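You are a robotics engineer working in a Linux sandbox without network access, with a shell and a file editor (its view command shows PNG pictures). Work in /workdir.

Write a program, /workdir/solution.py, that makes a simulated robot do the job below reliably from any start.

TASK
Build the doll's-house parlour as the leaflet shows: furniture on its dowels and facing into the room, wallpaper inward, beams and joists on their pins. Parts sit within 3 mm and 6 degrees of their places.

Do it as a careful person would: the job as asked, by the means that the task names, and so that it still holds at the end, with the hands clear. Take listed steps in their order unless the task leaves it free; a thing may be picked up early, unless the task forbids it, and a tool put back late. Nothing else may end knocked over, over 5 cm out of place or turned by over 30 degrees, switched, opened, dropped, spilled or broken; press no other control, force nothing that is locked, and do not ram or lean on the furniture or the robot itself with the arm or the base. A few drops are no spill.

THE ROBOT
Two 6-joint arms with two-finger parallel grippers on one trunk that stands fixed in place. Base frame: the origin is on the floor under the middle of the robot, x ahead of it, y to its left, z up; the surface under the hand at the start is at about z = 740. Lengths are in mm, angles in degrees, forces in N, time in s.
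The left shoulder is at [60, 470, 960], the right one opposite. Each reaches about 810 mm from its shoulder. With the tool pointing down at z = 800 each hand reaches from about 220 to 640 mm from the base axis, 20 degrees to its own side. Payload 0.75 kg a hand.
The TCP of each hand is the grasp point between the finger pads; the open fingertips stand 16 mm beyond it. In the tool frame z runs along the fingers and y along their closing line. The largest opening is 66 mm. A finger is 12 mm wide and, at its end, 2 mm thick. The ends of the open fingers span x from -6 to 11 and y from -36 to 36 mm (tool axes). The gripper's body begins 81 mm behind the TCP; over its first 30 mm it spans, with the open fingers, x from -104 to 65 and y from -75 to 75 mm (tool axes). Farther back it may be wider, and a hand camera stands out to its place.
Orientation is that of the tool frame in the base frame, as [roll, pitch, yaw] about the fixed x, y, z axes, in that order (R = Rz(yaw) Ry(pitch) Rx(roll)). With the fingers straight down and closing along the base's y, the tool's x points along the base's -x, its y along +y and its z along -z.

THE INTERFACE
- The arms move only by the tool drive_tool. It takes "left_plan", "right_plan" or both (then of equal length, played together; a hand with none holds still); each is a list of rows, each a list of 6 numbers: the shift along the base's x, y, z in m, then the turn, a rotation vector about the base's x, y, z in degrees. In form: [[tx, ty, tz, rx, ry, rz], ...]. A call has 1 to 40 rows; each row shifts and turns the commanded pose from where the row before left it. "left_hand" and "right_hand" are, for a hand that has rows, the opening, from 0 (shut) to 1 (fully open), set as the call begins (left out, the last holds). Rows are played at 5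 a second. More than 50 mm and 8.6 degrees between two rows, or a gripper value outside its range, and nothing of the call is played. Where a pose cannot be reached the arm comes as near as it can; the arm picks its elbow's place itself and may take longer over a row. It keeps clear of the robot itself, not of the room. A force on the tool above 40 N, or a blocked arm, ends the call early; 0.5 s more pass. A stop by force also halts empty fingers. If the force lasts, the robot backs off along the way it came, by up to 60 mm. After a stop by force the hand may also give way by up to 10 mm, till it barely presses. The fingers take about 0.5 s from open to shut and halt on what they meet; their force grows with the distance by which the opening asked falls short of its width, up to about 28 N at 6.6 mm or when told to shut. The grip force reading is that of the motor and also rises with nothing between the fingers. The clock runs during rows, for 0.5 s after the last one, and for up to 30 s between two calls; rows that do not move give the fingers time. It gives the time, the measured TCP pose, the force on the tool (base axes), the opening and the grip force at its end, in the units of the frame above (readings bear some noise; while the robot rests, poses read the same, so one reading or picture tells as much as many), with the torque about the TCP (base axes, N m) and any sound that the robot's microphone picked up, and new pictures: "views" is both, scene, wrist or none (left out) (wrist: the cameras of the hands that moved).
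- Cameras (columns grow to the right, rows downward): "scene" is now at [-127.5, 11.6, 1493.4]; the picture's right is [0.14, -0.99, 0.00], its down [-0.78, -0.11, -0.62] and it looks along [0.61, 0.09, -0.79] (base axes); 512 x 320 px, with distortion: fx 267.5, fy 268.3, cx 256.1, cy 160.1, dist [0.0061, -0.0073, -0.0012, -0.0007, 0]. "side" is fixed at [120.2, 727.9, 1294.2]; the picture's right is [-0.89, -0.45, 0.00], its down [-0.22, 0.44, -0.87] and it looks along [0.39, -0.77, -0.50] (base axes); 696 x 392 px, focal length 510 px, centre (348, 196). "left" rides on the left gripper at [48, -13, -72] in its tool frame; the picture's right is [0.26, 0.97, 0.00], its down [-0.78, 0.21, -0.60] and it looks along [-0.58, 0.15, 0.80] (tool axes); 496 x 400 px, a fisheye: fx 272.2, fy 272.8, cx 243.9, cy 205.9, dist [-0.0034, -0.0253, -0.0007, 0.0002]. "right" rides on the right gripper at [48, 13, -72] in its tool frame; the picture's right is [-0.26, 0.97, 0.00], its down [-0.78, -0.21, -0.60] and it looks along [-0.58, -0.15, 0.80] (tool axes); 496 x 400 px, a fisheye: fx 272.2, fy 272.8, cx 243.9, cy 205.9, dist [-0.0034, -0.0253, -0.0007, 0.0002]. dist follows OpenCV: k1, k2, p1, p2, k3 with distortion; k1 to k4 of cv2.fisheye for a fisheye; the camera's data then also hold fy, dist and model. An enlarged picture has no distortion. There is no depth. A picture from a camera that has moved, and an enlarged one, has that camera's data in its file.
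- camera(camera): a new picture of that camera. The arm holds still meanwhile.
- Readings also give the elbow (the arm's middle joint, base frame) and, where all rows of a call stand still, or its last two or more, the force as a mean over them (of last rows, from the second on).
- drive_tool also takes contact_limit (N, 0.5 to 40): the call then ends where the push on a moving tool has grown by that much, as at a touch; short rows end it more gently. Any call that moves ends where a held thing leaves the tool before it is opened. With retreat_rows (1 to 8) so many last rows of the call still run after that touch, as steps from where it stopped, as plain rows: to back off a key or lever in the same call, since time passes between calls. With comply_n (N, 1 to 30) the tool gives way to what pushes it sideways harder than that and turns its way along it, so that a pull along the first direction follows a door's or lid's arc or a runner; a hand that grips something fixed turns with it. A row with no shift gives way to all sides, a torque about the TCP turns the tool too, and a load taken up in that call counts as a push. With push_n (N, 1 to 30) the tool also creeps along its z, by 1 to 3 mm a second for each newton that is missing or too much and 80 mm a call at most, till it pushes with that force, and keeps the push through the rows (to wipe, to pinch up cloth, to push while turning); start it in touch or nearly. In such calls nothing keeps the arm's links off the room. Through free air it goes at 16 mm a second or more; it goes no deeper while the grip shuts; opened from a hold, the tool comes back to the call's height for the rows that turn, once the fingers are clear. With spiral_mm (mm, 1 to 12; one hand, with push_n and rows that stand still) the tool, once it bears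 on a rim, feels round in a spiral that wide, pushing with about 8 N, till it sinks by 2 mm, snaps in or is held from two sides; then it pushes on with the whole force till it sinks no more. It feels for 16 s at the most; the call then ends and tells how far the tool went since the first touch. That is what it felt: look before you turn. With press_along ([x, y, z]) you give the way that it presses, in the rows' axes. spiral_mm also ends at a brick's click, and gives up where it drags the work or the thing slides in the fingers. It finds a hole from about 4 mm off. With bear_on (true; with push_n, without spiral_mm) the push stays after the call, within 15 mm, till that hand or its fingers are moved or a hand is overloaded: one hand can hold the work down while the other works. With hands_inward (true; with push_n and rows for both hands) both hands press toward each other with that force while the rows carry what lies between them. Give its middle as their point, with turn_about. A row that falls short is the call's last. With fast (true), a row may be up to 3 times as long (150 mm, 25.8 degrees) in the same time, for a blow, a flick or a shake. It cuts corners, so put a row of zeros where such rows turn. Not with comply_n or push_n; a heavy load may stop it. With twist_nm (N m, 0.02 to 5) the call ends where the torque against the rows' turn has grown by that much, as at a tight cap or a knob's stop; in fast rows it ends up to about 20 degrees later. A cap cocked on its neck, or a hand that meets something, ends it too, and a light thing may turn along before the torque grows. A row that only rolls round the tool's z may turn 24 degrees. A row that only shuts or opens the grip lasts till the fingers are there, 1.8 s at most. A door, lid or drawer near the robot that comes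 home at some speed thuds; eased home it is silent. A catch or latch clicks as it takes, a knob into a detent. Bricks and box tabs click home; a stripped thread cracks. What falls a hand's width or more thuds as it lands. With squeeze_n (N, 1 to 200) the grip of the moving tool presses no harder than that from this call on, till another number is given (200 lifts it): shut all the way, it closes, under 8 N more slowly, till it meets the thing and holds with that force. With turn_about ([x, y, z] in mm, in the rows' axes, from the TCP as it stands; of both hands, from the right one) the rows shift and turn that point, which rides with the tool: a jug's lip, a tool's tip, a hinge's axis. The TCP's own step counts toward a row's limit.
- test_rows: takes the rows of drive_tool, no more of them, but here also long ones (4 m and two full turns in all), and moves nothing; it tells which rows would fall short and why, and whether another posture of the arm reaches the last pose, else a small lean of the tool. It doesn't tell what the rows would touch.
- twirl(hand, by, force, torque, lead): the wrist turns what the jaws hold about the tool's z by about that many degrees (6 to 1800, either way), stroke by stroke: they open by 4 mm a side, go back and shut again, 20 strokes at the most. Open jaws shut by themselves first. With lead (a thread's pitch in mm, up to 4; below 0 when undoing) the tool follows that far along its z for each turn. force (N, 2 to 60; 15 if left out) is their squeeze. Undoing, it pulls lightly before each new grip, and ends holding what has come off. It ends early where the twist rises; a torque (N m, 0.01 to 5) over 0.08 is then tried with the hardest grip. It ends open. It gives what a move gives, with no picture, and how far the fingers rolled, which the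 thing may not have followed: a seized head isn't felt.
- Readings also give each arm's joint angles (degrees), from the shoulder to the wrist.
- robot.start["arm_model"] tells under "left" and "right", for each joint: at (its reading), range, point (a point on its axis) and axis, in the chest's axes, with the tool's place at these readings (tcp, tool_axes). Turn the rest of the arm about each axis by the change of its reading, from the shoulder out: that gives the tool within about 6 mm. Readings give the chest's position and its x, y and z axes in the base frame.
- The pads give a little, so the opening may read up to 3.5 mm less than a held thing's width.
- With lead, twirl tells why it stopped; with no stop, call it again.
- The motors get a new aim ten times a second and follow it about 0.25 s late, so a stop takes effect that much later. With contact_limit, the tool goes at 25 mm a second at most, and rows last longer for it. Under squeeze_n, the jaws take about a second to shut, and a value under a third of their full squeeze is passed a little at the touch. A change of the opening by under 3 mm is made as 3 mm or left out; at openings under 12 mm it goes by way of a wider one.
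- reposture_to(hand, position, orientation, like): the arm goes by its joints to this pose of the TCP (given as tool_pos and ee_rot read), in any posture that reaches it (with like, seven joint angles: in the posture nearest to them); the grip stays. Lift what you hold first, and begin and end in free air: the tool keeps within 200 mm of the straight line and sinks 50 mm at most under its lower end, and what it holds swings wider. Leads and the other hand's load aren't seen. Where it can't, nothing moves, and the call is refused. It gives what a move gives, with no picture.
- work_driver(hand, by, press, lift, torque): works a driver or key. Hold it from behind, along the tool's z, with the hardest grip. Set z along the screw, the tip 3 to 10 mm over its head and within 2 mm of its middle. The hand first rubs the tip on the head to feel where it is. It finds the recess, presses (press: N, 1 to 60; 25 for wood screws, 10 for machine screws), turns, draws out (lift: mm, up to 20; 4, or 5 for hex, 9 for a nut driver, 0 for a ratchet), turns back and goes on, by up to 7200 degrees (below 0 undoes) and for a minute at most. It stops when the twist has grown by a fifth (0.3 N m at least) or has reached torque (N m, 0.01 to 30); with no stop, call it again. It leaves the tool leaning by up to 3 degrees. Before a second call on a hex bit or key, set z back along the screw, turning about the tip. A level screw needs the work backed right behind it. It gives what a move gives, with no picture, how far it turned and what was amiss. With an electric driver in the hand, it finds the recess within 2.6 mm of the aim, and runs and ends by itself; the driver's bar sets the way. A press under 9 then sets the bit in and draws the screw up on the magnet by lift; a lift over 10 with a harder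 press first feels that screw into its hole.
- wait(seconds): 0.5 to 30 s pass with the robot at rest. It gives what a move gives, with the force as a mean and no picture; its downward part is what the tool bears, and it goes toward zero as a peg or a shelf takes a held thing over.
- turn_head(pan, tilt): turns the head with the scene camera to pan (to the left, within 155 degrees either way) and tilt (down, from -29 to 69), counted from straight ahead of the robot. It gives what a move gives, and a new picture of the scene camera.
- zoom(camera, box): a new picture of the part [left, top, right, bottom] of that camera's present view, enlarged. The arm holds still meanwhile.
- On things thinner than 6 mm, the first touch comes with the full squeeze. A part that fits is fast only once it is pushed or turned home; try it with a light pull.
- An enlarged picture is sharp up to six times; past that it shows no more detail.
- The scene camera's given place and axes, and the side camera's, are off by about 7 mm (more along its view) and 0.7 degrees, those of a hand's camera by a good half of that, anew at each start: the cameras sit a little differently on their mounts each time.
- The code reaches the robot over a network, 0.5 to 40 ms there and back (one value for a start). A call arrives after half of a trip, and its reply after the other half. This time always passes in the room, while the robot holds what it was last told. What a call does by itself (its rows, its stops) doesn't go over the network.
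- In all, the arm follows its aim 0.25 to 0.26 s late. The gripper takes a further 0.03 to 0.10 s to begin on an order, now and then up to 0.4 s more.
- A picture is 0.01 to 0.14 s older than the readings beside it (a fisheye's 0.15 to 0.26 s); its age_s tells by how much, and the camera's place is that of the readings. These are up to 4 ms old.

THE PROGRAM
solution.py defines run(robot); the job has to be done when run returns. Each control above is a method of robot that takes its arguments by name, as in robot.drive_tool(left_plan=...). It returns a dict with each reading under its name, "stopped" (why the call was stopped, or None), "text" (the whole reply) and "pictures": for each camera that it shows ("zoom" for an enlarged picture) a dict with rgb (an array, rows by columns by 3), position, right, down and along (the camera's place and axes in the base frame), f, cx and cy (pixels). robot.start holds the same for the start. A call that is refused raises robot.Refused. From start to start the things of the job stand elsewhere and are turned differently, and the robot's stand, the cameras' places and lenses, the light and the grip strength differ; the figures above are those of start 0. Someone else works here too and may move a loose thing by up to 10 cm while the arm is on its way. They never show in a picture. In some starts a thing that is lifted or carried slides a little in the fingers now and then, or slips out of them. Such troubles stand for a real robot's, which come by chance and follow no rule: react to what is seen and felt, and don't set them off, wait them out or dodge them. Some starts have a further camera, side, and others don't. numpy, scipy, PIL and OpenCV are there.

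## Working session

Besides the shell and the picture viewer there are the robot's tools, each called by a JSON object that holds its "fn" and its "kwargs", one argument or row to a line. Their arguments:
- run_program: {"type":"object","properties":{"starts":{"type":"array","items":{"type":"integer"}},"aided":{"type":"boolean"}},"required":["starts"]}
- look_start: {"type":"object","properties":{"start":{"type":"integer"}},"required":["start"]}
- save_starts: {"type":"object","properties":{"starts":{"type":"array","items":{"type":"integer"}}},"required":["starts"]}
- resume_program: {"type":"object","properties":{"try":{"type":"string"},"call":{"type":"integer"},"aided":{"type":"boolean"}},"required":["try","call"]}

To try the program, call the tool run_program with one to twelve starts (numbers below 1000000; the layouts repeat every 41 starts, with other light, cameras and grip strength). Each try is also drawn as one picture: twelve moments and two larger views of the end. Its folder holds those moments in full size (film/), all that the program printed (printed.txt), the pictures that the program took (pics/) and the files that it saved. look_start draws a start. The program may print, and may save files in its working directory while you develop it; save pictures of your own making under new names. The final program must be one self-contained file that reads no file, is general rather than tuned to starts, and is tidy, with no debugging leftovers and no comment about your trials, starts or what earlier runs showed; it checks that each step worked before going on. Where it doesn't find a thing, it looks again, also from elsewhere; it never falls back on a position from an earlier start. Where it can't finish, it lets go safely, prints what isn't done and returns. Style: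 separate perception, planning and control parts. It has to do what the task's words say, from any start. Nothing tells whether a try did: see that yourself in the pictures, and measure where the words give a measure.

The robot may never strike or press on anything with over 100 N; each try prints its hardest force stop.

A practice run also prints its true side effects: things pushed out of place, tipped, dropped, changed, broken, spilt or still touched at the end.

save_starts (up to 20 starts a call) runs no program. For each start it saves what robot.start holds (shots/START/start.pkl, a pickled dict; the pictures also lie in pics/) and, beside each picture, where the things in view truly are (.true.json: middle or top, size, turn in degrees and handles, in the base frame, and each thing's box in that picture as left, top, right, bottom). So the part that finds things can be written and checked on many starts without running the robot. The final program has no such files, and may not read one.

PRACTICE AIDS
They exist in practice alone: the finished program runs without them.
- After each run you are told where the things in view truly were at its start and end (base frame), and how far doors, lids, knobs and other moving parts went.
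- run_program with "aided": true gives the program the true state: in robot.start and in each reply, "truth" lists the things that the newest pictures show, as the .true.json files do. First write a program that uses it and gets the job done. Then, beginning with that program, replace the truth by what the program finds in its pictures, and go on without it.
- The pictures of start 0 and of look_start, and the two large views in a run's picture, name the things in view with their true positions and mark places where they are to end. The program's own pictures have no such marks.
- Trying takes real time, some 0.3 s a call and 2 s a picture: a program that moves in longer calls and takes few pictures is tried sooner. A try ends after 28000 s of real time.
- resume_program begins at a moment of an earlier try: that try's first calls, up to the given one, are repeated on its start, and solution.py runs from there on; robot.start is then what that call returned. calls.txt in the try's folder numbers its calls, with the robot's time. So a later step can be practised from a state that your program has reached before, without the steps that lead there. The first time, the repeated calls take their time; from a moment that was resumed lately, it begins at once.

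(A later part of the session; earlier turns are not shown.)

```bash
cd /workdir; cat dev/lg.sh; grep -n "MAT_X\|MAT_Y" src/*.py | head; dev/lg.sh 046 271 | tail -60 | cut -c1-220
```

```text
#!/bin/sh
# lg.sh RUN START
cd /workdir; cat runs/$1_start$2/log.txt | cut -c1-190 | grep -v "^  File\|^    ~\|^    r=f" | sed 's/np.float64//g; s/  */ /g; s/\[ /[/g; s/ \]/]/g'
src/10_models.py:14:MAT_X, MAT_Y = (-190.0, 130.0), (-400.0, 400.0)
src/10_models.py:15:MAT_CORNERS = np.array(slab(0, MAT_X, MAT_Y))
src/10_models.py:45:    lines = [[(x, MAT_Y[0], 0), (x, MAT_Y[1], 0)] for x in 50 * np.arange(-3, 4) - 30.55]
src/10_models.py:46:    lines += [[(MAT_X[0], y, 0), (MAT_X[1], y, 0)] for y in 50 * np.arange(-7, 8) - 0.42]
src/24_kit.py:13:    region = ((us > MAT_X[0] - 30) & (us < MAT_X[1] + 30) & (np.abs(vs) < MAT_Y[1] + 30)).astype(np.float32)
src/25_search.py:57:    return (points[..., 0] > BENCH_X[0]) & (points[..., 0] < MAT_X[1] + 28) & (np.abs(points[..., 1]) < BENCH_Y - 30)
src/33_plans.py:175:        blocked = any(part.on_bench and part.corners[:, 0].min() < MAT_X[0] for part in self.world.parts)
src/33_plans.py:286:            on_mat = (at[:, 0, :3] @ shape.points.T).min(1) + at[:, 0, 3] > MAT_X[0] + 6
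REVIEW c710
 KIT True moved [-0. 0.02 -0.] at [-83.37 0.17 -0.02] F 0 0 c711
PART beam c713 cpu 382 wall 2503
 plan beam None 3.1s
PRINT At the beam: no way to bring a beam to its place
REVIEW c713
 KIT True moved [0. -0.04 0.] at [-83.36 0.13 -0.02] F 0 0 c714
PART beam c716 cpu 385 wall 2509
 plan beam None 2.4s
PRINT At the beam: no way to bring a beam to its place
REVIEW c716
 KIT True moved [-0. 0.03 0.] at [-83.37 0.16 -0.01] F 0 0 c717
PART beam c719 cpu 388 wall 2515
 plan beam None 2.7s
PRINT At the beam: no way to bring a beam to its place
REVIEW c719
 KIT True moved [0.01 0. -0.] at [-83.36 0.16 -0.02] F 0 0 c720
PART beam c722 cpu 391 wall 2522
 plan beam None 2.5s
PRINT At the beam: no way to bring a beam to its place
REVIEW c722
 KIT True moved [-0. -0.01 0.] at [-83.37 0.14 -0.02] F 0 0 c723
PART beam c725 cpu 394 wall 2529
 plan beam None 2.7s
PRINT At the beam: no way to bring a beam to its place
REVIEW c725
 KIT True moved [0. 0.03 -0.] at [-83.36 0.17 -0.02] F 0 0 c726
SLIDE MAT 0 c728
 route l 13 rows clear [40 40 40 40 40 40 40 40 40 40 32 25 26] 0.0s
 travel l err [0.09 -0.5 -1.43 0.06 -0.03 -0.15] q [51. 32. 94. 4. 54. -37.] t 1417 c729
 glide l by [0.2 0.1 -17.5] err [0.6 0.6 1.1 0. 0. -0.1] F [1. -1. -1.] op 45.9
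 glide l by [-0.1 -0.9 -15.] err [-2.4 3.1 2. 0.3 0.4 0.1] F [-2. 2. -0.] op 45.9
 glide l by [2.4 -3.1 -2.] err [0.1 0.4 1.2 0. 0. -0.1] F [-0. 2. 1.] op 45.9
 open l 0 -> 32.0 grip 33.9 F [-1. 2. -1.]
 open l 0 -> 32.0 grip 32.8 F [-2. 2. 0.]
 took l w32 at[-145 192 15] tilt0 az-90 32.0 c734
 route r 6 rows clear [40 40 40 40 40 20] 0.0s
 travel r err [-2.45 0.17 -1.52 0.07 0.06 -0.19] q [7. 27. 106. 4. 49. 5.] t 1429 c735
 glide r by [2.2 0.4 -18.5] err [1.4 -0.9 0.2 -0.1 -0.1 0.1] F [-0. 1. -1.] op 22.1
 glide r by [-1.2 1.1 -14.2] err [0.9 1. -0.9 0.1 -0.1 0.] F [1. 0. -1.] op 22.1
 glide r by [-0.9 -1. 0.9] err [-0.5 -0.2 0.8 -0. -0.1 0.2] F [0. -0. 0.] op 22.1
 open r 0 -> 7.9 grip 33.0 F [-2. -0. -1.]
 open r 0 -> 7.9 grip 33.1 F [-2. 0. -0.]
 took r w8 at[-14 -330 12] tilt0 az0 7.9 c740
 KIT True moved [-0.49 -0.34 0.01] at [-76.45 -0.77 0.46] F 0 0 c742
 KIT True moved [0. 0.32 -0.01] at [-62.57 -1.68 0.54] F 0 0 c744
 KIT True moved [0.11 0.06 0.04] at [-47.95 -1.11 0.79] F 0 0 c746
 KIT True moved [0.47 -0.4 -0.04] at [-29.93 -1.44 -0.12] F 0 0 c748
 KIT True moved [-0.01 0.07 0.01] at [-17.31 -1.03 0.15] F 0 0 c750
 KIT True moved [-0.13 0.04 0.01] at [-3.62 -0.76 0.25] F 0 0 c752
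 KIT True moved [-0.14 0.09 0.01] at [-0.94 -0.21 -0.08] F 0 0 c754
 KIT True moved [-0.08 -0.2 -0.03] at [0.64 0.11 -0.15] F 0 0 c756
 open l 39.0 -> 38.9 grip 0.1 F [2. -2. -1.]
 open r 14.9 -> 14.9 grip 0.1 F [0. 0. 0.]
 glide l by [0.4 -0. 34.] err [-0.1 0.2 1.5 -0.1 -0.1 0.] F [-2. 2. -1.] op 38.9
 route l 13 rows clear [30 40 40 40 40 40 40 40 40 40 40 40 40] 0.0s
 glide r by [0.6 -0.2 34.] err [-0.2 0.2 -0.4 0.1 0.1 -0.] F [2. 1. -1.] op 14.9
 route r 7 rows clear [40 40 40 40 40 40 40] 0.0s
SLID c763
PRINT ['beam', 'joist', 'joist'] c763 cpu 399 wall 2738
```

View /workdir/runs/046_start271/film.png

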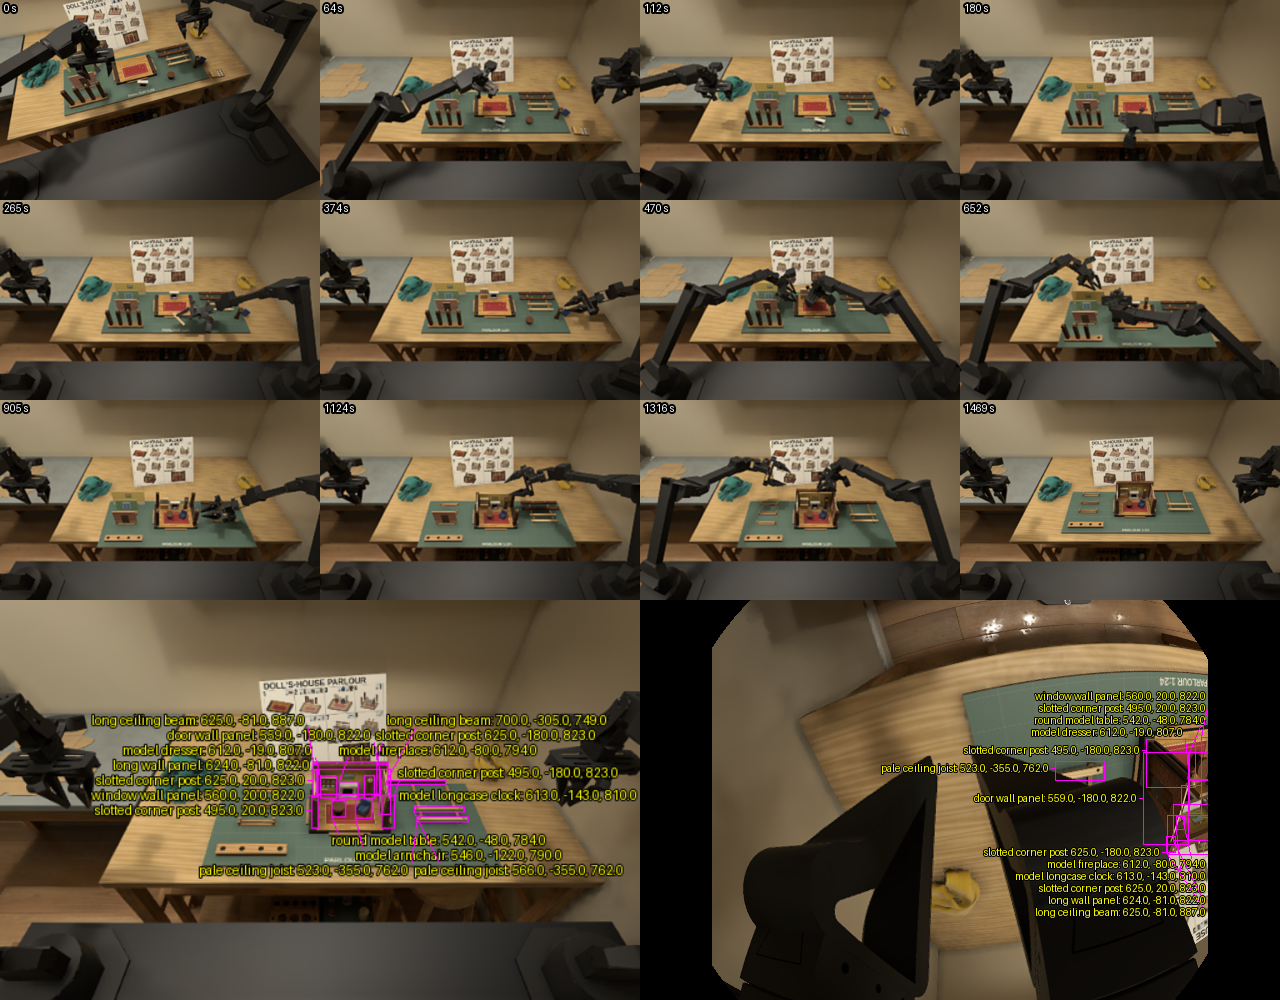

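```bash
cd /workdir && cat src/33_plans.py
```

```text
# ======================================================================================
# Planning: which hand holds a part how, and where the hands meet and look from
# ======================================================================================

STAND_OFF, LIFT, HOVER = 34.0, 28.0, 5.0
# Where the arms reach the back of the room at ease, and how far the mat can come before it catches on the bench's edge.
HANDY_DISTANCE, LONGEST_DRAW = 470.0, 86.0


def strain(side, q, bend, leeway=0.0):
    """A cost for postures near the arm's limits, infinite beyond them. A nearly straight arm is very unsteady."""
    room = np.minimum(q - bend - JOINT_LOW, JOINT_HIGH - q + bend)
    room[..., 2] = np.minimum(q[..., 2] - JOINT_LOW[2], room[..., 2] - 8)
    cost = (np.maximum(1 - room / (10, 9, 30, 20, 18, 20), 0) ** 2 * (4, 4, 16, 4, 4, 4)).sum(-1)
    return np.where((room + leeway > (2, 0.8, 1.5, 4, 3, 4)).all(-1), cost, np.inf)


def crowding(clearance, least=2.2, leeway=0.0):
    return np.where(clearance + leeway > least, 5 * np.maximum(1 - (clearance - least) / 8, 0) ** 2, np.inf)


def varied(poses, cost, count, apart=9.0):
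    """Indices of cheap poses that differ from each other."""
    marks = np.c_[poses[:, :3, 3], 28 * poses[:, :3, 2], 10 * poses[:, :3, 0]]
    cost, chosen = cost.copy(), []
    while len(chosen) < count and np.isfinite(cost.min()):
        chosen.append(cost.argmin())
        distance = np.linalg.norm(marks - marks[chosen[-1]], axis=1)
        cost += np.where(distance < apart, np.inf, 0.5 * np.exp(-distance / 18))
    return np.array(chosen, int)


def blindness(side, tools, head, foot):
    """A cost for poses at which a hand's camera misses the floor, the more if the hand hides a foot from the head."""
    blind = np.clip(1.1 + 2 * tools[:, 2, :3] @ (-0.58, 0.15 * side, 0.8), 0, 1)
    off_sight = np.linalg.norm(np.cross(tools[:, :3, 3] - 110 * tools[:, :3, 2] - foot, unit(head - foot)), axis=1)
    return blind * (1 + 2.5 * np.clip((120 - off_sight) / 50, 0, 1))


def taking(tools):
    """The stations, as (tool poses, play of the fingers), of picking a part up."""
    return ([(tools @ pose(-back * Z), PLAY) for back in (0, 14, STAND_OFF)]
            + [(pose(14 * Z) @ tools, 0), (pose(LIFT * Z) @ tools @ pose(-4 * Z), 0)])


def leaving(tools, early, top):
    """The stations of lowering a part from top to early above its seat, and letting it go."""
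    return ([(pose((early + up) * Z) @ tools @ pose(-back * Z), 7) for up, back in ((0, 0), (1, 14), (3, 28))]
            + [(pose(rise * Z) @ tools, 0) for rise in ((early + top) / 2, top)])


class Landing:
    """How a held part is set in a place: its final pose, and how far above that it is let go."""

    def __init__(self, cost, place, seat, early):
        self.cost, self.seat, self.early, self.entry, self.aside = cost, seat, early, place.entry, place.aside

    def height_of(self, part):
        return part.pose[2, 3] - self.seat[2, 3]

    def at(self, height):
        """The part's pose on its way in, some way short of its seat."""
        steering = np.interp(height, self.entry * np.array([0.2, 0.4, 0.85, 0.95]), (0, 1, 1, 0))
        return shifted(self.seat, height * Z + steering * self.aside)


class Plan:
    """The holds that take a part to a place, and its poses where they change."""

    def __init__(self, cost, place, holds, meetings=()):
        self.cost, self.place, self.holds, self.meetings = cost, place, holds, meetings


class Planner:
    def __init__(self, world):
        self.world, self.failures = world, {hand: [] for hand in world.hands}

    def _wariness(self, hand, tools):
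        """A cost for tool poses like those at which a hand has failed before."""
        return sum(5 * np.exp(-np.linalg.norm((tools - failed)[:, :3] * (0, 40, 60, 1), axis=(1, 2)) / 25)
                   for failed in self.failures[hand])

    def obstacles(self, ignore=(), arm=None):
        """The fixtures and the parts but for some, the room, and maybe an arm."""
        groups = [(thing.shape.blocks, thing.pose) for thing in self.world.besides(*ignore)]
        groups += [(corners, self.world.bench.pose @ at) for corners, at in SURROUNDINGS]
        groups.append((TRUNK, inverse(self.world.reckoning.kit)))
        if arm:
            links = self.world.links(arm)
            groups += [(hand_blocks(arm.side, arm.opening), links[5]), (FOREARM, links[2]), (UPPER_LINK, links[1])]
        return Obstacles(groups)

    def space(self, hand, obstacles=None, opening=None):
        """The room for a hand, by default as things stand now."""
        world, load = self.world, self.world.load(hand)
        bend, shift = world.reckoning.errors(hand.side, hand.q)
        carried = apply(inverse(load.hold.grasp), load.shape.blocks) if load and obstacles is None else None
        return Space(hand.side, shifted(world.reckoning.kit, -shift), bend,
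                     obstacles or self.obstacles([load], world.other(hand)),
                     hand.opening if opening is None else opening, carried)

    def comfortable(self, hand, tool):
        space = self.space(hand)
        return strain(hand.side, space.joints(tool), space.bend) < 3

    def _rate(self, hand, obstacles, widths, stations):
        """The cost of each of some ways for a hand, given their stations."""
        space, cost, postures = self.space(hand, obstacles), np.zeros(len(widths)), []
        leeway = 1.3 if self.world.load(hand) and len(widths) < 25 else 0.0
        for tools, _ in stations:
            alive, q = np.isfinite(cost), np.zeros((len(widths), 6))
            q[alive] = space.joints(tools[alive])
            postures.append(q)
            cost[alive] = np.maximum(cost[alive], strain(hand.side, q[alive], space.bend, leeway))
            cost[np.abs(q - postures[0]).max(1) > 70] = np.inf
        clear = np.full(len(widths), 10.0)
        for width, (q, (_, play)) in itertools.product(np.unique(widths), zip(postures, stations)):
            chosen = np.flatnonzero((widths == width) & np.isfinite(cost) & (clear > 2 - leeway))
            if len(chosen):
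                space.pieces = hand_pieces(hand.side, min(width + play, FULL_OPENING))
                clear[chosen] = np.minimum(clear[chosen], space.clearance(q[chosen], 10))
        return cost + crowding(clear, leeway=leeway)

    def picking(self, hand, part):
        """The cost of each grasp for picking a part up where it is."""
        grasps = GRASPS[part.name]
        tools = part.pose @ grasps.poses
        cost = self._rate(hand, self.obstacles([part]), grasps.width, taking(tools)) + self._wariness(hand, tools)
        return cost + 0.6 * grasps.cost + 0.012 * np.linalg.norm(grasps.poses[:, :3, 3] - part.shape.middle, axis=1)

    def scooping(self, hand, part):
        """The few cheapest (cost, hold) by which a hand can scoop up a wall. The lower finger may graze the ground."""
        scoops = SCOOPS[part.name]
        tools = part.pose @ scoops.approaches
        stations = [(tools @ pose(-back * Z), 0) for back in (4, 14, STAND_OFF)]
        stations += [(pose(up * Z) @ tools, 0) for up in (30, 90)]
        cost = self._rate(hand, self.obstacles([part]), np.full(len(tools), SCOOP_GAPE), stations)
        cost += scoops.cost + self._wariness(hand, tools)
        return [(cost[k], Hold(hand, scoops.poses[k], 4, scoops.weakness[k], scoops.approaches[k]))
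                for k in varied(tools, cost, 6, 20)]

    def setting(self, hand, part, place, grasps, widths):
        """For grasps on a part: the cost of setting it in its place, and how early it is let go."""
        obstacles, top, tools = self.obstacles([part]), place.entry + HOVER + 6, place.pose @ grasps
        cost, early = np.full(len(grasps), np.inf), np.zeros(len(grasps))
        for height in np.unique(place.early * np.array([0, 0.35, 0.65, 1])):
            extra = height and 2 + 2 * height / place.early
            k = np.flatnonzero(cost > extra + 1)
            rated = extra + self._rate(hand, obstacles, widths[k], leaving(tools[k], height, top))
            early[k[rated < cost[k]]], cost[k] = height, np.minimum(cost[k], rated)
        pads = (grasps @ np.r_[PAD, 1])[:, :3]
        levers = np.linalg.norm(np.cross(pads * (1, 1, 0), Z) * grasps[:, :3, 1], axis=1)
        cost += 0.035 * levers + 0.008 * np.linalg.norm(pads - part.shape.middle, axis=1) + 0.02 * pads[:, 2]
        cost += blindness(hand.side, tools, apply(inverse(self.world.reckoning.kit), HEAD), place.pose[:3, 3])
        return cost + 1.6 * self._wariness(hand, tools), early

    def _finishing(self, hand, part, place):
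        """The cost of each listed grasp for the last stage, with the part turned whichever way suits."""
        grasps = GRASPS[part.name]
        cost = self.setting(hand, part, place, grasps.poses, grasps.width)[0].reshape(-1, grasps.families)
        return np.tile(cost.min(0), len(cost)) + grasps.cost

    def landing(self, part, place):
        """How the hand that holds a part can set it in a place; or None."""
        turns, hold = SYMMETRIES[part.name], part.hold
        cost, early = self.setting(hold.hand, part, place, turns @ hold.grasp, np.full(len(turns), hold.width))
        best = cost.argmin()
        return Landing(cost[best], place, place.pose @ turns[best], early[best]) if np.isfinite(cost[best]) else None

    def handy_draw(self):
        """How far the mat should be drawn in for the arms to work at ease at the back of the room."""
        draw = (self.world.reckoning.kit @ self.world.bench.pose)[0, 3] - HANDY_DISTANCE
        blocked = any(part.on_bench and part.corners[:, 0].min() < MAT_X[0] for part in self.world.parts)
        return min(draw, LONGEST_DRAW) if draw > 25 and not blocked else 0.0

    def towing(self, hand, M):
        """The best hold on a fixture by which a hand can help to slide the mat by a motion; or None."""
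        fixture = POST_RACK if hand.side > 0 else RAILS
        grasps, space = GRASPS[fixture.name], self.space(hand)
        cost = self._rate(hand, self.obstacles([fixture]), grasps.width, taking(grasps.poses)[:3])
        cost += strain(hand.side, space.joints(M @ grasps.poses), space.bend)
        cost += grasps.cost + self._wariness(hand, grasps.poses)
        k = cost.argmin()
        return Hold(hand, grasps.poses[k], grasps.width[k], grasps.cost[k]) if np.isfinite(cost[k]) else None

    def way_out(self, part):
        """How far a part has to be lifted to come well clear of what it stands in."""
        rises = np.arange(0, 150, 4)
        lifted = np.array([shifted(part.pose, rise * Z) for rise in rises])
        clear = self.obstacles([part]).clearance(part.shape.blocks, lifted, 3)
        rise = rises[np.argmax(clear > 1.5)]
        return rise + 8 * (rise > 0)

    def _fitting(self, giver, taker, grasps, widths):
        """The cost, for lack of room between the hands, of each grasp by which the taker may take over."""
        blocks = hand_blocks(giver.hand.side, giver.opening - 4)
        obstacles = Obstacles([(blocks, giver.grasp), (blocks, giver.grasp @ pose(-25 * Z))])
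        clear = np.full(len(grasps), 14.0)
        for width, back in itertools.product(np.unique(widths), (0, 20)):
            chosen = np.flatnonzero((widths == width) & (clear > 4))
            if len(chosen):
                pieces = hand_pieces(taker.side, min(width + PLAY, FULL_OPENING))
                clear[chosen] = np.minimum(clear[chosen],
                                           obstacles.clearance(pieces, grasps[chosen] @ pose(-back * Z), 14))
        return crowding(clear, 5) + 1.5 * np.maximum(grasps[:, :3, 2] @ giver.grasp[:3, 2] - 0.1, 0)

    def _chains(self, part, place, picks, ends):
        """Sequences of holds that take a part to its place, cheapest first, as (cost, holds)."""
        grasps, hands = GRASPS[part.name], self.world.hands

        def holds(hand, cost, count):
            return [(cost[k], Hold(hand, grasps.poses[k], grasps.width[k], grasps.cost[k]))
                    for k in varied(grasps.poses, cost, count)]

        if part.holder:
            firsts, landing = [(part.hold.weakness / 2, part.hold)], self.landing(part, place)
            found = [(landing.cost + part.hold.weakness - 1.5, [part.hold])] if landing else []
        else:
            found = [(cost, [hold]) for hand in hands for cost, hold in holds(hand, picks[hand] + ends[hand], 3)]
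            firsts = [entry for hand in hands for entry in holds(hand, picks[hand] + 0.4 * grasps.cost, 14)]
            if part.name in WALLS and lean_of(part.pose) > 40:
                firsts += [entry for hand in hands for entry in self.scooping(hand, part)]
        lasts = {hand: varied(grasps.poses, ends[hand], 400 if part.holder else 90, 4 if part.holder else 7)
                 for hand in hands}

        def extend(cost, chain, chosen, rest, count):
            taker = self.world.other(chain[-1].hand)
            total = np.full(len(grasps.poses), np.inf)
            fitting = self._fitting(chain[-1], taker, grasps.poses[chosen], grasps.width[chosen])
            total[chosen] = cost + 3.5 + rest[chosen] + fitting
            return [(c, chain + [hold]) for c, hold in holds(taker, total, count)]

        def close(cost, chain):
            taker = self.world.other(chain[-1].hand)
            return extend(cost, chain, lasts[taker], ends[taker], 3)

        found += [entry for cost, hold in firsts for entry in close(cost, [hold])]
        if min([cost for cost, _ in found], default=np.inf) > 11:
            between = varied(grasps.poses, grasps.cost, 250)
            for cost, hold in sorted(firsts, key=lambda entry: entry[0])[:8]:
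                if len(lasts[hold.hand]):
                    found += [entry for link in extend(cost, [hold], between, grasps.cost, 30 if part.holder else 8)
                              for entry in close(*link)]
        return sorted(found, key=lambda entry: entry[0])

    def meeting(self, part, giver, taker):
        """A pose of the part, low over the mat, at which one hold can pass to the other; or None."""
        turns = Rotation.random(1500, random_state=0).as_matrix()
        spots = np.array(list(itertools.product((-150, -90), (-90, 0, 90), (110, 170, 240))))
        poses = np.tile(np.eye(4), (len(turns) * len(spots), 1, 1))
        poses[:, :3, :3] = np.repeat(turns, len(spots), 0)
        middle = (giver.grasp[:3, 3] + taker.grasp[:3, 3]) / 2
        poses[:, :3, 3] = np.tile(spots, (len(turns), 1)) - poses[:, :3, :3] @ middle
        obstacles = self.obstacles([part])
        cost, postures = np.tile(spots[:, 2] / 70, len(turns)) + 0.7 * (1 - poses[:, 2, 2]), []
        for hold, back in itertools.product((giver, taker), (0, STAND_OFF + 15)):
            space = self.space(hold.hand, obstacles, hold.opening)
            q = space.joints(poses @ hold.grasp @ pose(-back * Z))
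            twisting = ((q[:, 3] / 150) ** 2 + (q[:, 5] / 190) ** 2 + ((q[:, 4] - 60) / 70) ** 2) / 2
            cost += strain(hold.hand.side, q, space.bend) + twisting
            cost += self._wariness(hold.hand, poses @ hold.grasp)
            postures.append((space, q))
        best = np.argsort(cost)[:400]
        best = best[np.isfinite(cost[best])]
        if not len(best):
            return None
        clear = obstacles.clearance(part.shape.blocks, poses[best], 30)
        for space, q in postures:
            clear = np.minimum(clear, space.clearance(q[best], 30))
        cost = cost[best] + crowding(clear / 3, 6)
        return poses[best[cost.argmin()]] if np.isfinite(cost.min()) else None

    def _parkings(self, part):
        """Free poses on the mat, within reach of both hands, in which a part can rest."""
        shape, turns = part.shape, RESTING_TURNS[part.name]
        turns = turns[(turns[:, 2, 2] > 0.9) | (np.arange(len(turns)) % 3 == 0)]
        obstacles = Obstacles([(thing.shape.blocks, thing.pose)
                               for thing in self.world.besides(part, FIXTURES[0], self.world.bench)])
        poses = []
        for R, side in itertools.product(turns, (-1, 1)):
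            spots = np.array([(x, side * y, 0) for y in range(0, 330, 40) for x in (-140, -160, -120)])
            at = np.array([pose(spot - (R @ shape.middle) * (1, 1, 0) - (shape.points @ R[2]).min() * Z, R)
                           for spot in spots])
            on_mat = (at[:, 0, :3] @ shape.points.T).min(1) + at[:, 0, 3] > MAT_X[0] + 6
            free = on_mat & (obstacles.clearance(shape.blocks, at, 20) > 18)
            poses += list(at[free][[0, 3, 6][:(free.sum() + 2) // 3]][1 if side > 0 else 0:][:2])
        return np.array(poses).reshape(-1, 4, 4)

    def racking(self, part):
        """The cheapest plan that stands a held post or wall in an empty slot of its rack; or None."""
        places = [Place(kind, at, RACK_DEPTHS[kind]) for slot in SLOTS for kind, at in slot
                  if kind == part.name in RACK_DEPTHS and self.world.vacant(at)]
        plans = [self.plan(part, place) for place in places]
        return min((plan for plan in plans if plan and plan.place in places), key=lambda plan: plan.cost, default=None)

    def free_spot(self, part):
        """The nearest clear pose on the mat for a held part, turned only about the upright; or None."""
        space, shape = self.space(part.holder), part.shape
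        turns = [turn(yaw * Z) @ part.pose[:3, :3] for yaw in range(0, 360, 30)]
        poses = np.array([pose((x, y, 0) - (R @ shape.middle) * (1, 1, 0) - (shape.points @ R[2]).min() * Z, R)
                          for R in turns for x in (-135, -100, -40, 20) for y in range(-360, 361, 40)])
        q = space.joints(pose(15 * Z) @ poses @ part.hold.grasp)
        cost = (strain(space.side, q, space.bend) + np.linalg.norm(q - part.holder.q, axis=1) / 50
                + crowding(space.clearance(q), 10))
        return poses[cost.argmin()] if np.isfinite(cost.min()) else None

    def _by_parking(self, part, picks, ends):
        """A plan that sets a part down where it can be taken again by a better grasp; or None."""
        grasps, obstacles, poses = GRASPS[part.name], self.obstacles([part]), self._parkings(part)

        def legs(hand, tools, widths, cost, stations):
            rated = self._rate(hand, obstacles, np.tile(widths, len(poses)),
                               stations((poses[:, None] @ tools).reshape(-1, 4, 4)))
            return rated.reshape(len(poses), -1) + cost

        onward, options = 30 + 6.0 * (poses[:, 2, 2] < 0.9) + np.abs(poses[:, 1, 3]) / 30, []
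        for hand in self.world.hands:
            k = varied(grasps.poses, ends[hand], 50, 7)
            if len(k) and len(poses):
                onward = np.minimum(onward, legs(hand, grasps.poses[k], grasps.width[k],
                                                 ends[hand][k] + 0.6 * grasps.cost[k], taking).min(1))
        for hand in [part.holder] if part.holder else self.world.hands:
            if part.holder:
                k, tools, widths, cost = [0], part.hold.grasp[None], np.array([part.hold.width]), 0
            else:
                k = varied(grasps.poses, picks[hand] + 0.6 * grasps.cost, 40, 7)
                tools, widths, cost = grasps.poses[k], grasps.width[k], (picks[hand] + 0.6 * grasps.cost)[k]
            if len(tools) and len(poses):
                total = (legs(hand, tools, widths, cost, lambda at: leaving(at, 0, HOVER + 3))
                         + onward[:, None] + 5 + 4 * (poses[:, 2, 2, None] < 0.9))
                spot, best = np.unravel_index(total.argmin(), total.shape)
                options.append(Plan(total.min(), Place(part.name, poses[spot], 0),
                                    [Hold(hand, tools[best], widths[best], grasps.cost[k[best]])]))
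        return min((plan for plan in options if np.isfinite(plan.cost)), key=lambda plan: plan.cost, default=None)

    def plan(self, part, place):
        """The cheapest workable plan that brings a part to its place, or nearer to that; or None."""
        best, hands = None, self.world.hands
        if part.holder:
            part.hold.weakness = weakness_of(part.name, part.hold.grasp[None], part.hold.width)[0]
        ends = {hand: self._finishing(hand, part, place) for hand in hands}
        picks = {hand: self.picking(hand, part) for hand in hands if not part.holder}
        for cost, holds in self._chains(part, place, picks, ends)[:12]:
            meetings = [self.meeting(part, a, b) for a, b in zip(holds, holds[1:])]
            if all(at is not None for at in meetings):
                best = Plan(cost, place, holds, meetings)
                break
        if best and best.cost < 15:
            return best
        parked = None if part.name in WALLS else self._by_parking(part, picks, ends)
        return min(filter(None, (best, parked)), key=lambda plan: plan.cost, default=None)

    def vantages(self, hand, focus, keep_clear):
        """Some (cost, tool pose) from which a hand's camera looks at a point, clear of the other hand's poses."""
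        camera, gaze = np.array([48, -13 * hand.side, -72]), turn((-7 * hand.side, -15, 0))
        poses = []
        for heading, dip, roll in itertools.product(range(0, 360, 20), (18, 32, 46, 62), (0, -50, 50, -100, 100)):
            R = turn(heading * Z) @ turn((dip - 90) * Y) @ np.diag([-1.0, 1, -1]) @ turn(roll * Z)
            poses += [pose(focus - distance * R[:, 2] - R @ gaze.T @ camera, R @ gaze.T)
                      for distance in (155, 200, 260)]
        poses, other = np.array(poses), self.world.other(hand)
        space = self.space(hand)
        q = space.joints(poses)
        cost = strain(hand.side, q, space.bend) + np.linalg.norm(q - hand.q, axis=1) / 150
        cost[q[:, 2] < 25] = np.inf
        chosen = np.flatnonzero(np.isfinite(cost))
        if len(chosen):
            blocks = hand_blocks(other.side, other.opening + PLAY)
            ahead = Obstacles([(blocks, tool) for tool in keep_clear]).clearance(space.pieces, poses[chosen], 40)
            cost[chosen] += crowding(np.minimum(space.clearance(q[chosen]), ahead - 8) / 3, 6)
        return [(cost[k], poses[k]) for k in varied(poses, cost, 22, 40)]
```

```bash
cd /workdir && dev/lg.sh 046 271 | grep -n "left the tool" ; dev/lg.sh 046 271 | grep -B32 -A30 "At the beam: stopped" | cut -c1-220; ls runs/046_start271/st | sort -n | tail -30 | tr '\n' ' '; cat dev/state.py; cat dev/w13.py | head -40
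```

```text
906: TEXT ['heard: thud', 'stopped in row 7 (right hand): the held thing left the tool; the commanded pose is now the measured one']
907:PRINT At the beam: stopped in row 7 (right hand): the held thing left the tool; the commanded pose is now the measured one
 glide r by [-0.3 -17.9 35.2] err [-1.4 0.9 -0.8 -0.1 0. 0.1] F [2. 2. 0.] op 25.1
 look l [0.03 0.01 0.14 0.01 0. 0.] sd [0.5 0.29 0.5 0.06 0.11 0.07]
 fit#173 beam free d [0.3 -0.2 -0. -0. 0.1 0.1] ('sh 0.80 b369', [45, 26, 79]) at [65.3 -0.2 128.] lean 0.1 yaw -89.9 ERR [0.9 0.9 0.4] tilt 0/0 yaw -90/-90
 FITTED beam [0.28 -0.19 -0.] lean 0.1 t 1328 c671
REVIEW c671
 KIT True moved [-0.02 0. -0.01] at [-83.43 0.14 -0.04] F 0 0 c672
 route l 10 rows clear [40 40 40 40 40 40 40 40 40 40] 0.0s
 route r 14 rows clear [24 40 40 40 40 40 40 40 40 40 40 40 40 40] 0.0s
PART beam c676 cpu 349 wall 2391
 plan beam 5.9 ['r w18 at[10 0 8] tilt1 az-152'] 2.5s
 route r 10 rows clear [40 40 40 40 40 40 40 40 34 19] 0.0s
 travel r err [-0.74 -1.36 -0.58 0. 0.16 -0.03] q [10. 46. 67. 4. 68. -81.] t 1345 c679
 fit#174 beam free d [0.8 0.7 0.4 0.2 0. 0.6] ('sh 0.79 b245', [45, 73]) at [102.7 -274.5 8.1] lean 0.5 yaw -89.8 ERR [-0.8 -0.4 0.6] tilt 1/0 yaw -90/-90
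 glide r by [1.2 1.6 -19.2] err [-2.3 -0.2 -2.9 -0.1 0.4 0.1] F [-3. 0. -1.] op 32.0
 fit#175 beam free d [0.1 -0. -0. 0.1 -0. 0.1] ('sh 0.81 b115', [56]) at [102.8 -274.5 8.1] lean 0.5 yaw -89.7 ERR [-0.8 -0.4 0.6] tilt 1/0 yaw -90/-90
 glide r by [2.6 0.2 -10.8] err [2.1 0.4 0.2 0. -0. 0.1] F [-1. 0. 0.] op 32.0
 fit#176 beam free d [-0.1 -0.1 0. -0.1 0. -0.] ('sh 0.80 b125', [66]) at [102.7 -274.6 8.1] lean 0.5 yaw -89.7 ERR [-0.8 -0.5 0.6] tilt 1/0 yaw -90/-90
 glide r by [-2.3 -0.6 -0.5] err [2.6 0.6 0.8 0.1 -0.2 0.1] F [2. 0. -2.] op 32.0
 fit#177 beam free d [-0. 0.1 0. -0. 0.2 0.] ('sh 0.80 b127', [66]) at [102.7 -274.5 8.1] lean 0.7 yaw -89.7 ERR [-0.8 -0.4 0.6] tilt 1/0 yaw -90/-90
 glide r by [-2.6 -0.6 -0.8] err [2.2 0.5 1. 0.2 -0.2 0.1] F [0. 1. -1.] op 32.0
 fit#178 beam free d [0. 0. -0. 0. -0.1 0.] ('sh 0.80 b131', [67]) at [102.7 -274.5 8.1] lean 0.6 yaw -89.7 ERR [-0.8 -0.4 0.6] tilt 1/0 yaw -90/-90
 glide r by [-2.2 -0.5 -1.1] err [3.8 1. 1.1 0.2 -0.6 0.1] F [3. 0. -2.] op 32.0
 fit#179 beam free d [-0.1 0. 0. -0. 0.2 -0.] ('sh 0.78 b123', [65]) at [102.6 -274.5 8.1] lean 0.9 yaw -89.7 ERR [-0.8 -0.4 0.6] tilt 1/0 yaw -90/-90
 open r 0 -> 16.8 grip 32.7 F [-1. 0. 0.]
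 open r 0 -> 16.8 grip 32.7 F [-0. -1. 0.]
 closed right 18.0 16.8 c687
 glide r by [0. 0. 32.] err [1.9 0. 1.4 -0.1 -0.4 -0.1] F [2. 0. -1.] op 16.8
 fit#180 beam held d [0.4 0.2 0.3 0.3 -1.2 0.2] ('sh 0.80 b320', [44, 77]) at [107.1 -274.2 41.8] lean 1.2 yaw -89.4 ERR [-0.7 -0.2 0.3] tilt 1/1 yaw -89/-89
 plan beam 2.0 ['r w18 at[11 0 9] tilt0 az-128'] 6.2s
 fit beam [-65. 0. 128.] c689
 route r 12 rows clear [40 40 40 40 40 40 40 40 40 40 34 13] 0.8s
 TEXT ['heard: thud', 'stopped in row 7 (right hand): the held thing left the tool; the commanded pose is now the measured one']
PRINT At the beam: stopped in row 7 (right hand): the held thing left the tool; the commanded pose is now the measured one
REVIEW c690
 KIT True moved [0.05 0.01 0.02] at [-83.38 0.15 -0.02] F 0 0 c691
 open r 10.0 -> 9.9 grip 0.1 F [-1. -2. -0.]
 route r 9 rows clear [40 40 40 40 40 40 40 40 40] 0.0s
 fit#181 beam free d [0. 0. 0. 0. 0. 0.] ('sh 0.07 b-85', [5]) at [46.3 -170.3 7.8] lean 0.0 yaw -90.0 ERR [-103.1 55.8 18.2] tilt 0/90 yaw -90/-89
 fit#182 beam free d [0. 0. 0. 0. 0. 0.] ('sh 0.21 b-53', [15]) at [112.1 -173.5 7.8] lean 0.0 yaw -82.0 ERR [-37.4 52.6 18.2] tilt 0/90 yaw -82/-89
 fit#183 beam free d [-3.5 2.5 9. -128.5 -2.9 125.3] ('sh 0.91 b181', [51]) at [148.9 -226. -1.] lean 91.5 yaw -89.1 ERR [-10. -0. -0.2] tilt 91/90 yaw -89/-89
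 SEARCH beam (array([139.5, -226.1, -1.2]), 'lean 91 yaw -89') c701
PART beam c701 cpu 369 wall 2468
 plan beam None 4.8s
PRINT At the beam: no way to bring a beam to its place
REVIEW c701
 KIT True moved [0.02 -0.02 0.] at [-83.36 0.13 -0.02] F 0 0 c702
PART beam c704 cpu 372 wall 2478
 plan beam None 6.7s
PRINT At the beam: no way to bring a beam to its place
REVIEW c704
 KIT True moved [-0.01 0.01 0.] at [-83.38 0.14 -0.01] F 0 0 c705
PART beam c707 cpu 376 wall 2489
 plan beam None 2.8s
PRINT At the beam: no way to bring a beam to its place
REVIEW c707
 KIT True moved [0.01 0.01 -0.] at [-83.37 0.15 -0.01] F 0 0 c708
PART beam c710 cpu 379 wall 2496
 plan beam None 3.1s
PRINT At the beam: no way to bring a beam to its place
REVIEW c710
 KIT True moved [-0. 0.02 -0.] at [-83.37 0.17 -0.02] F 0 0 c711
PART beam c713 cpu 382 wall 2503
 plan beam None 3.1s
414.pkl 424.pkl 443.pkl 449.pkl 476.pkl 505.pkl 511.pkl 523.pkl 561.pkl 567.pkl 581.pkl 585.pkl 600.pkl 632.pkl 637.pkl 649.pkl 671.pkl 676.pkl 689.pkl 690.pkl 701.pkl 704.pkl 707.pkl 710.pkl 713.pkl 716.pkl 719.pkl 722.pkl 725.pkl 728.pkl 
# ---------------- dump and restore of the program's state ----------------
def pack(B,steps):
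    w=B.world;places=[p for s in steps for p in s];vd=lambda v:{k:x for k,x in v.__dict__.items() if k not in('masks',)}
    return dict(reck=w.reckoning.__dict__,hands=[{k:x for k,x in h.__dict__.items() if k!='link'} for h in w.hands],
      parts=[dict(name=p.name,pose=p.pose,holds=[{**h.__dict__,'hand':h.hand.name} for h in [p.hold] if h],place=places.index(p.place) if p.place else None) for p in w.parts],
      bench=w.bench.pose,failures=[B.planner.failures[h] for h in w.hands],
      head=vd(B.eyes.head_view),mounts=[B.eyes.mounts.get(h) for h in w.hands],lenses=[vd(B.eyes.lenses[h]) if h in B.eyes.lenses else None for h in w.hands])
def unpack(d,link,steps):
    def mk(cls,x): o=cls.__new__(cls);o.__dict__.update(x);return o
    hands=[mk(Hand,{**h,'link':link}) for h in d['hands']];w=World(d['reck']['first_kit'],hands);w.reckoning.__dict__.update(d['reck'])
    places=[p for s in steps for p in s];w.bench.pose=d.get('bench',np.eye(4))
    for x in d['parts']:
        p=Part(x['name'],x['pose']);byname={h.name:h for h in hands}
        if 'holds' in x: p.hold=next((Hold(byname[h['hand']],h['grasp'],h['width'],h['weakness']) for h in x['holds']),None)
        elif x['holder']: p.hold=Hold(byname[x['holder']],inverse(x['grip']),x['hold']['width'],x['hold']['weakness'])
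        p.place=None if x['place'] is None else places[x['place']]
        if p.place: p.place.part=p
        w.parts.append(p)
    e=Eyes(link,w,mk(View,{**d['head'],'masks':[]}))
    for h,m,l in zip(hands,d['mounts'],d['lenses']):
        if l: e.mounts[h],e.lenses[h]=m,mk(View,{**l,'masks':[]})
    if link: link.listeners+=[h.read for h in hands]+[w.refresh]
    B=Builder(w,e);B.planner.failures=dict(zip(hands,d.get('failures',[[],[]])))
    return B
from w3 import *
for s,n in [tuple(map(int,a.split(':'))) for a in sys.argv[1:]]:
    r=pickle.load(open('/workdir/runs/045_start%d/rec/%03d.pkl'%(s,n),'rb'));steps=leaflet_steps();B=unpack(r['state'],None,steps);p=B.world.parts[r['index']];views=[mkview(v) for v in r['views']]
    B.handler._views_of=lambda p:views;g=B.handler.inspect(p);print(s,n,r['what'],p.name,g.__dict__,err(p.name,p.pose,r['truth']))
    ims=[]
    for k,v in enumerate(views):
        cv2.imwrite('/tmp/w13_%d_%d.png'%(s,k),gam(draw(v,[B.eyes._outline(v,p)],1)))
```

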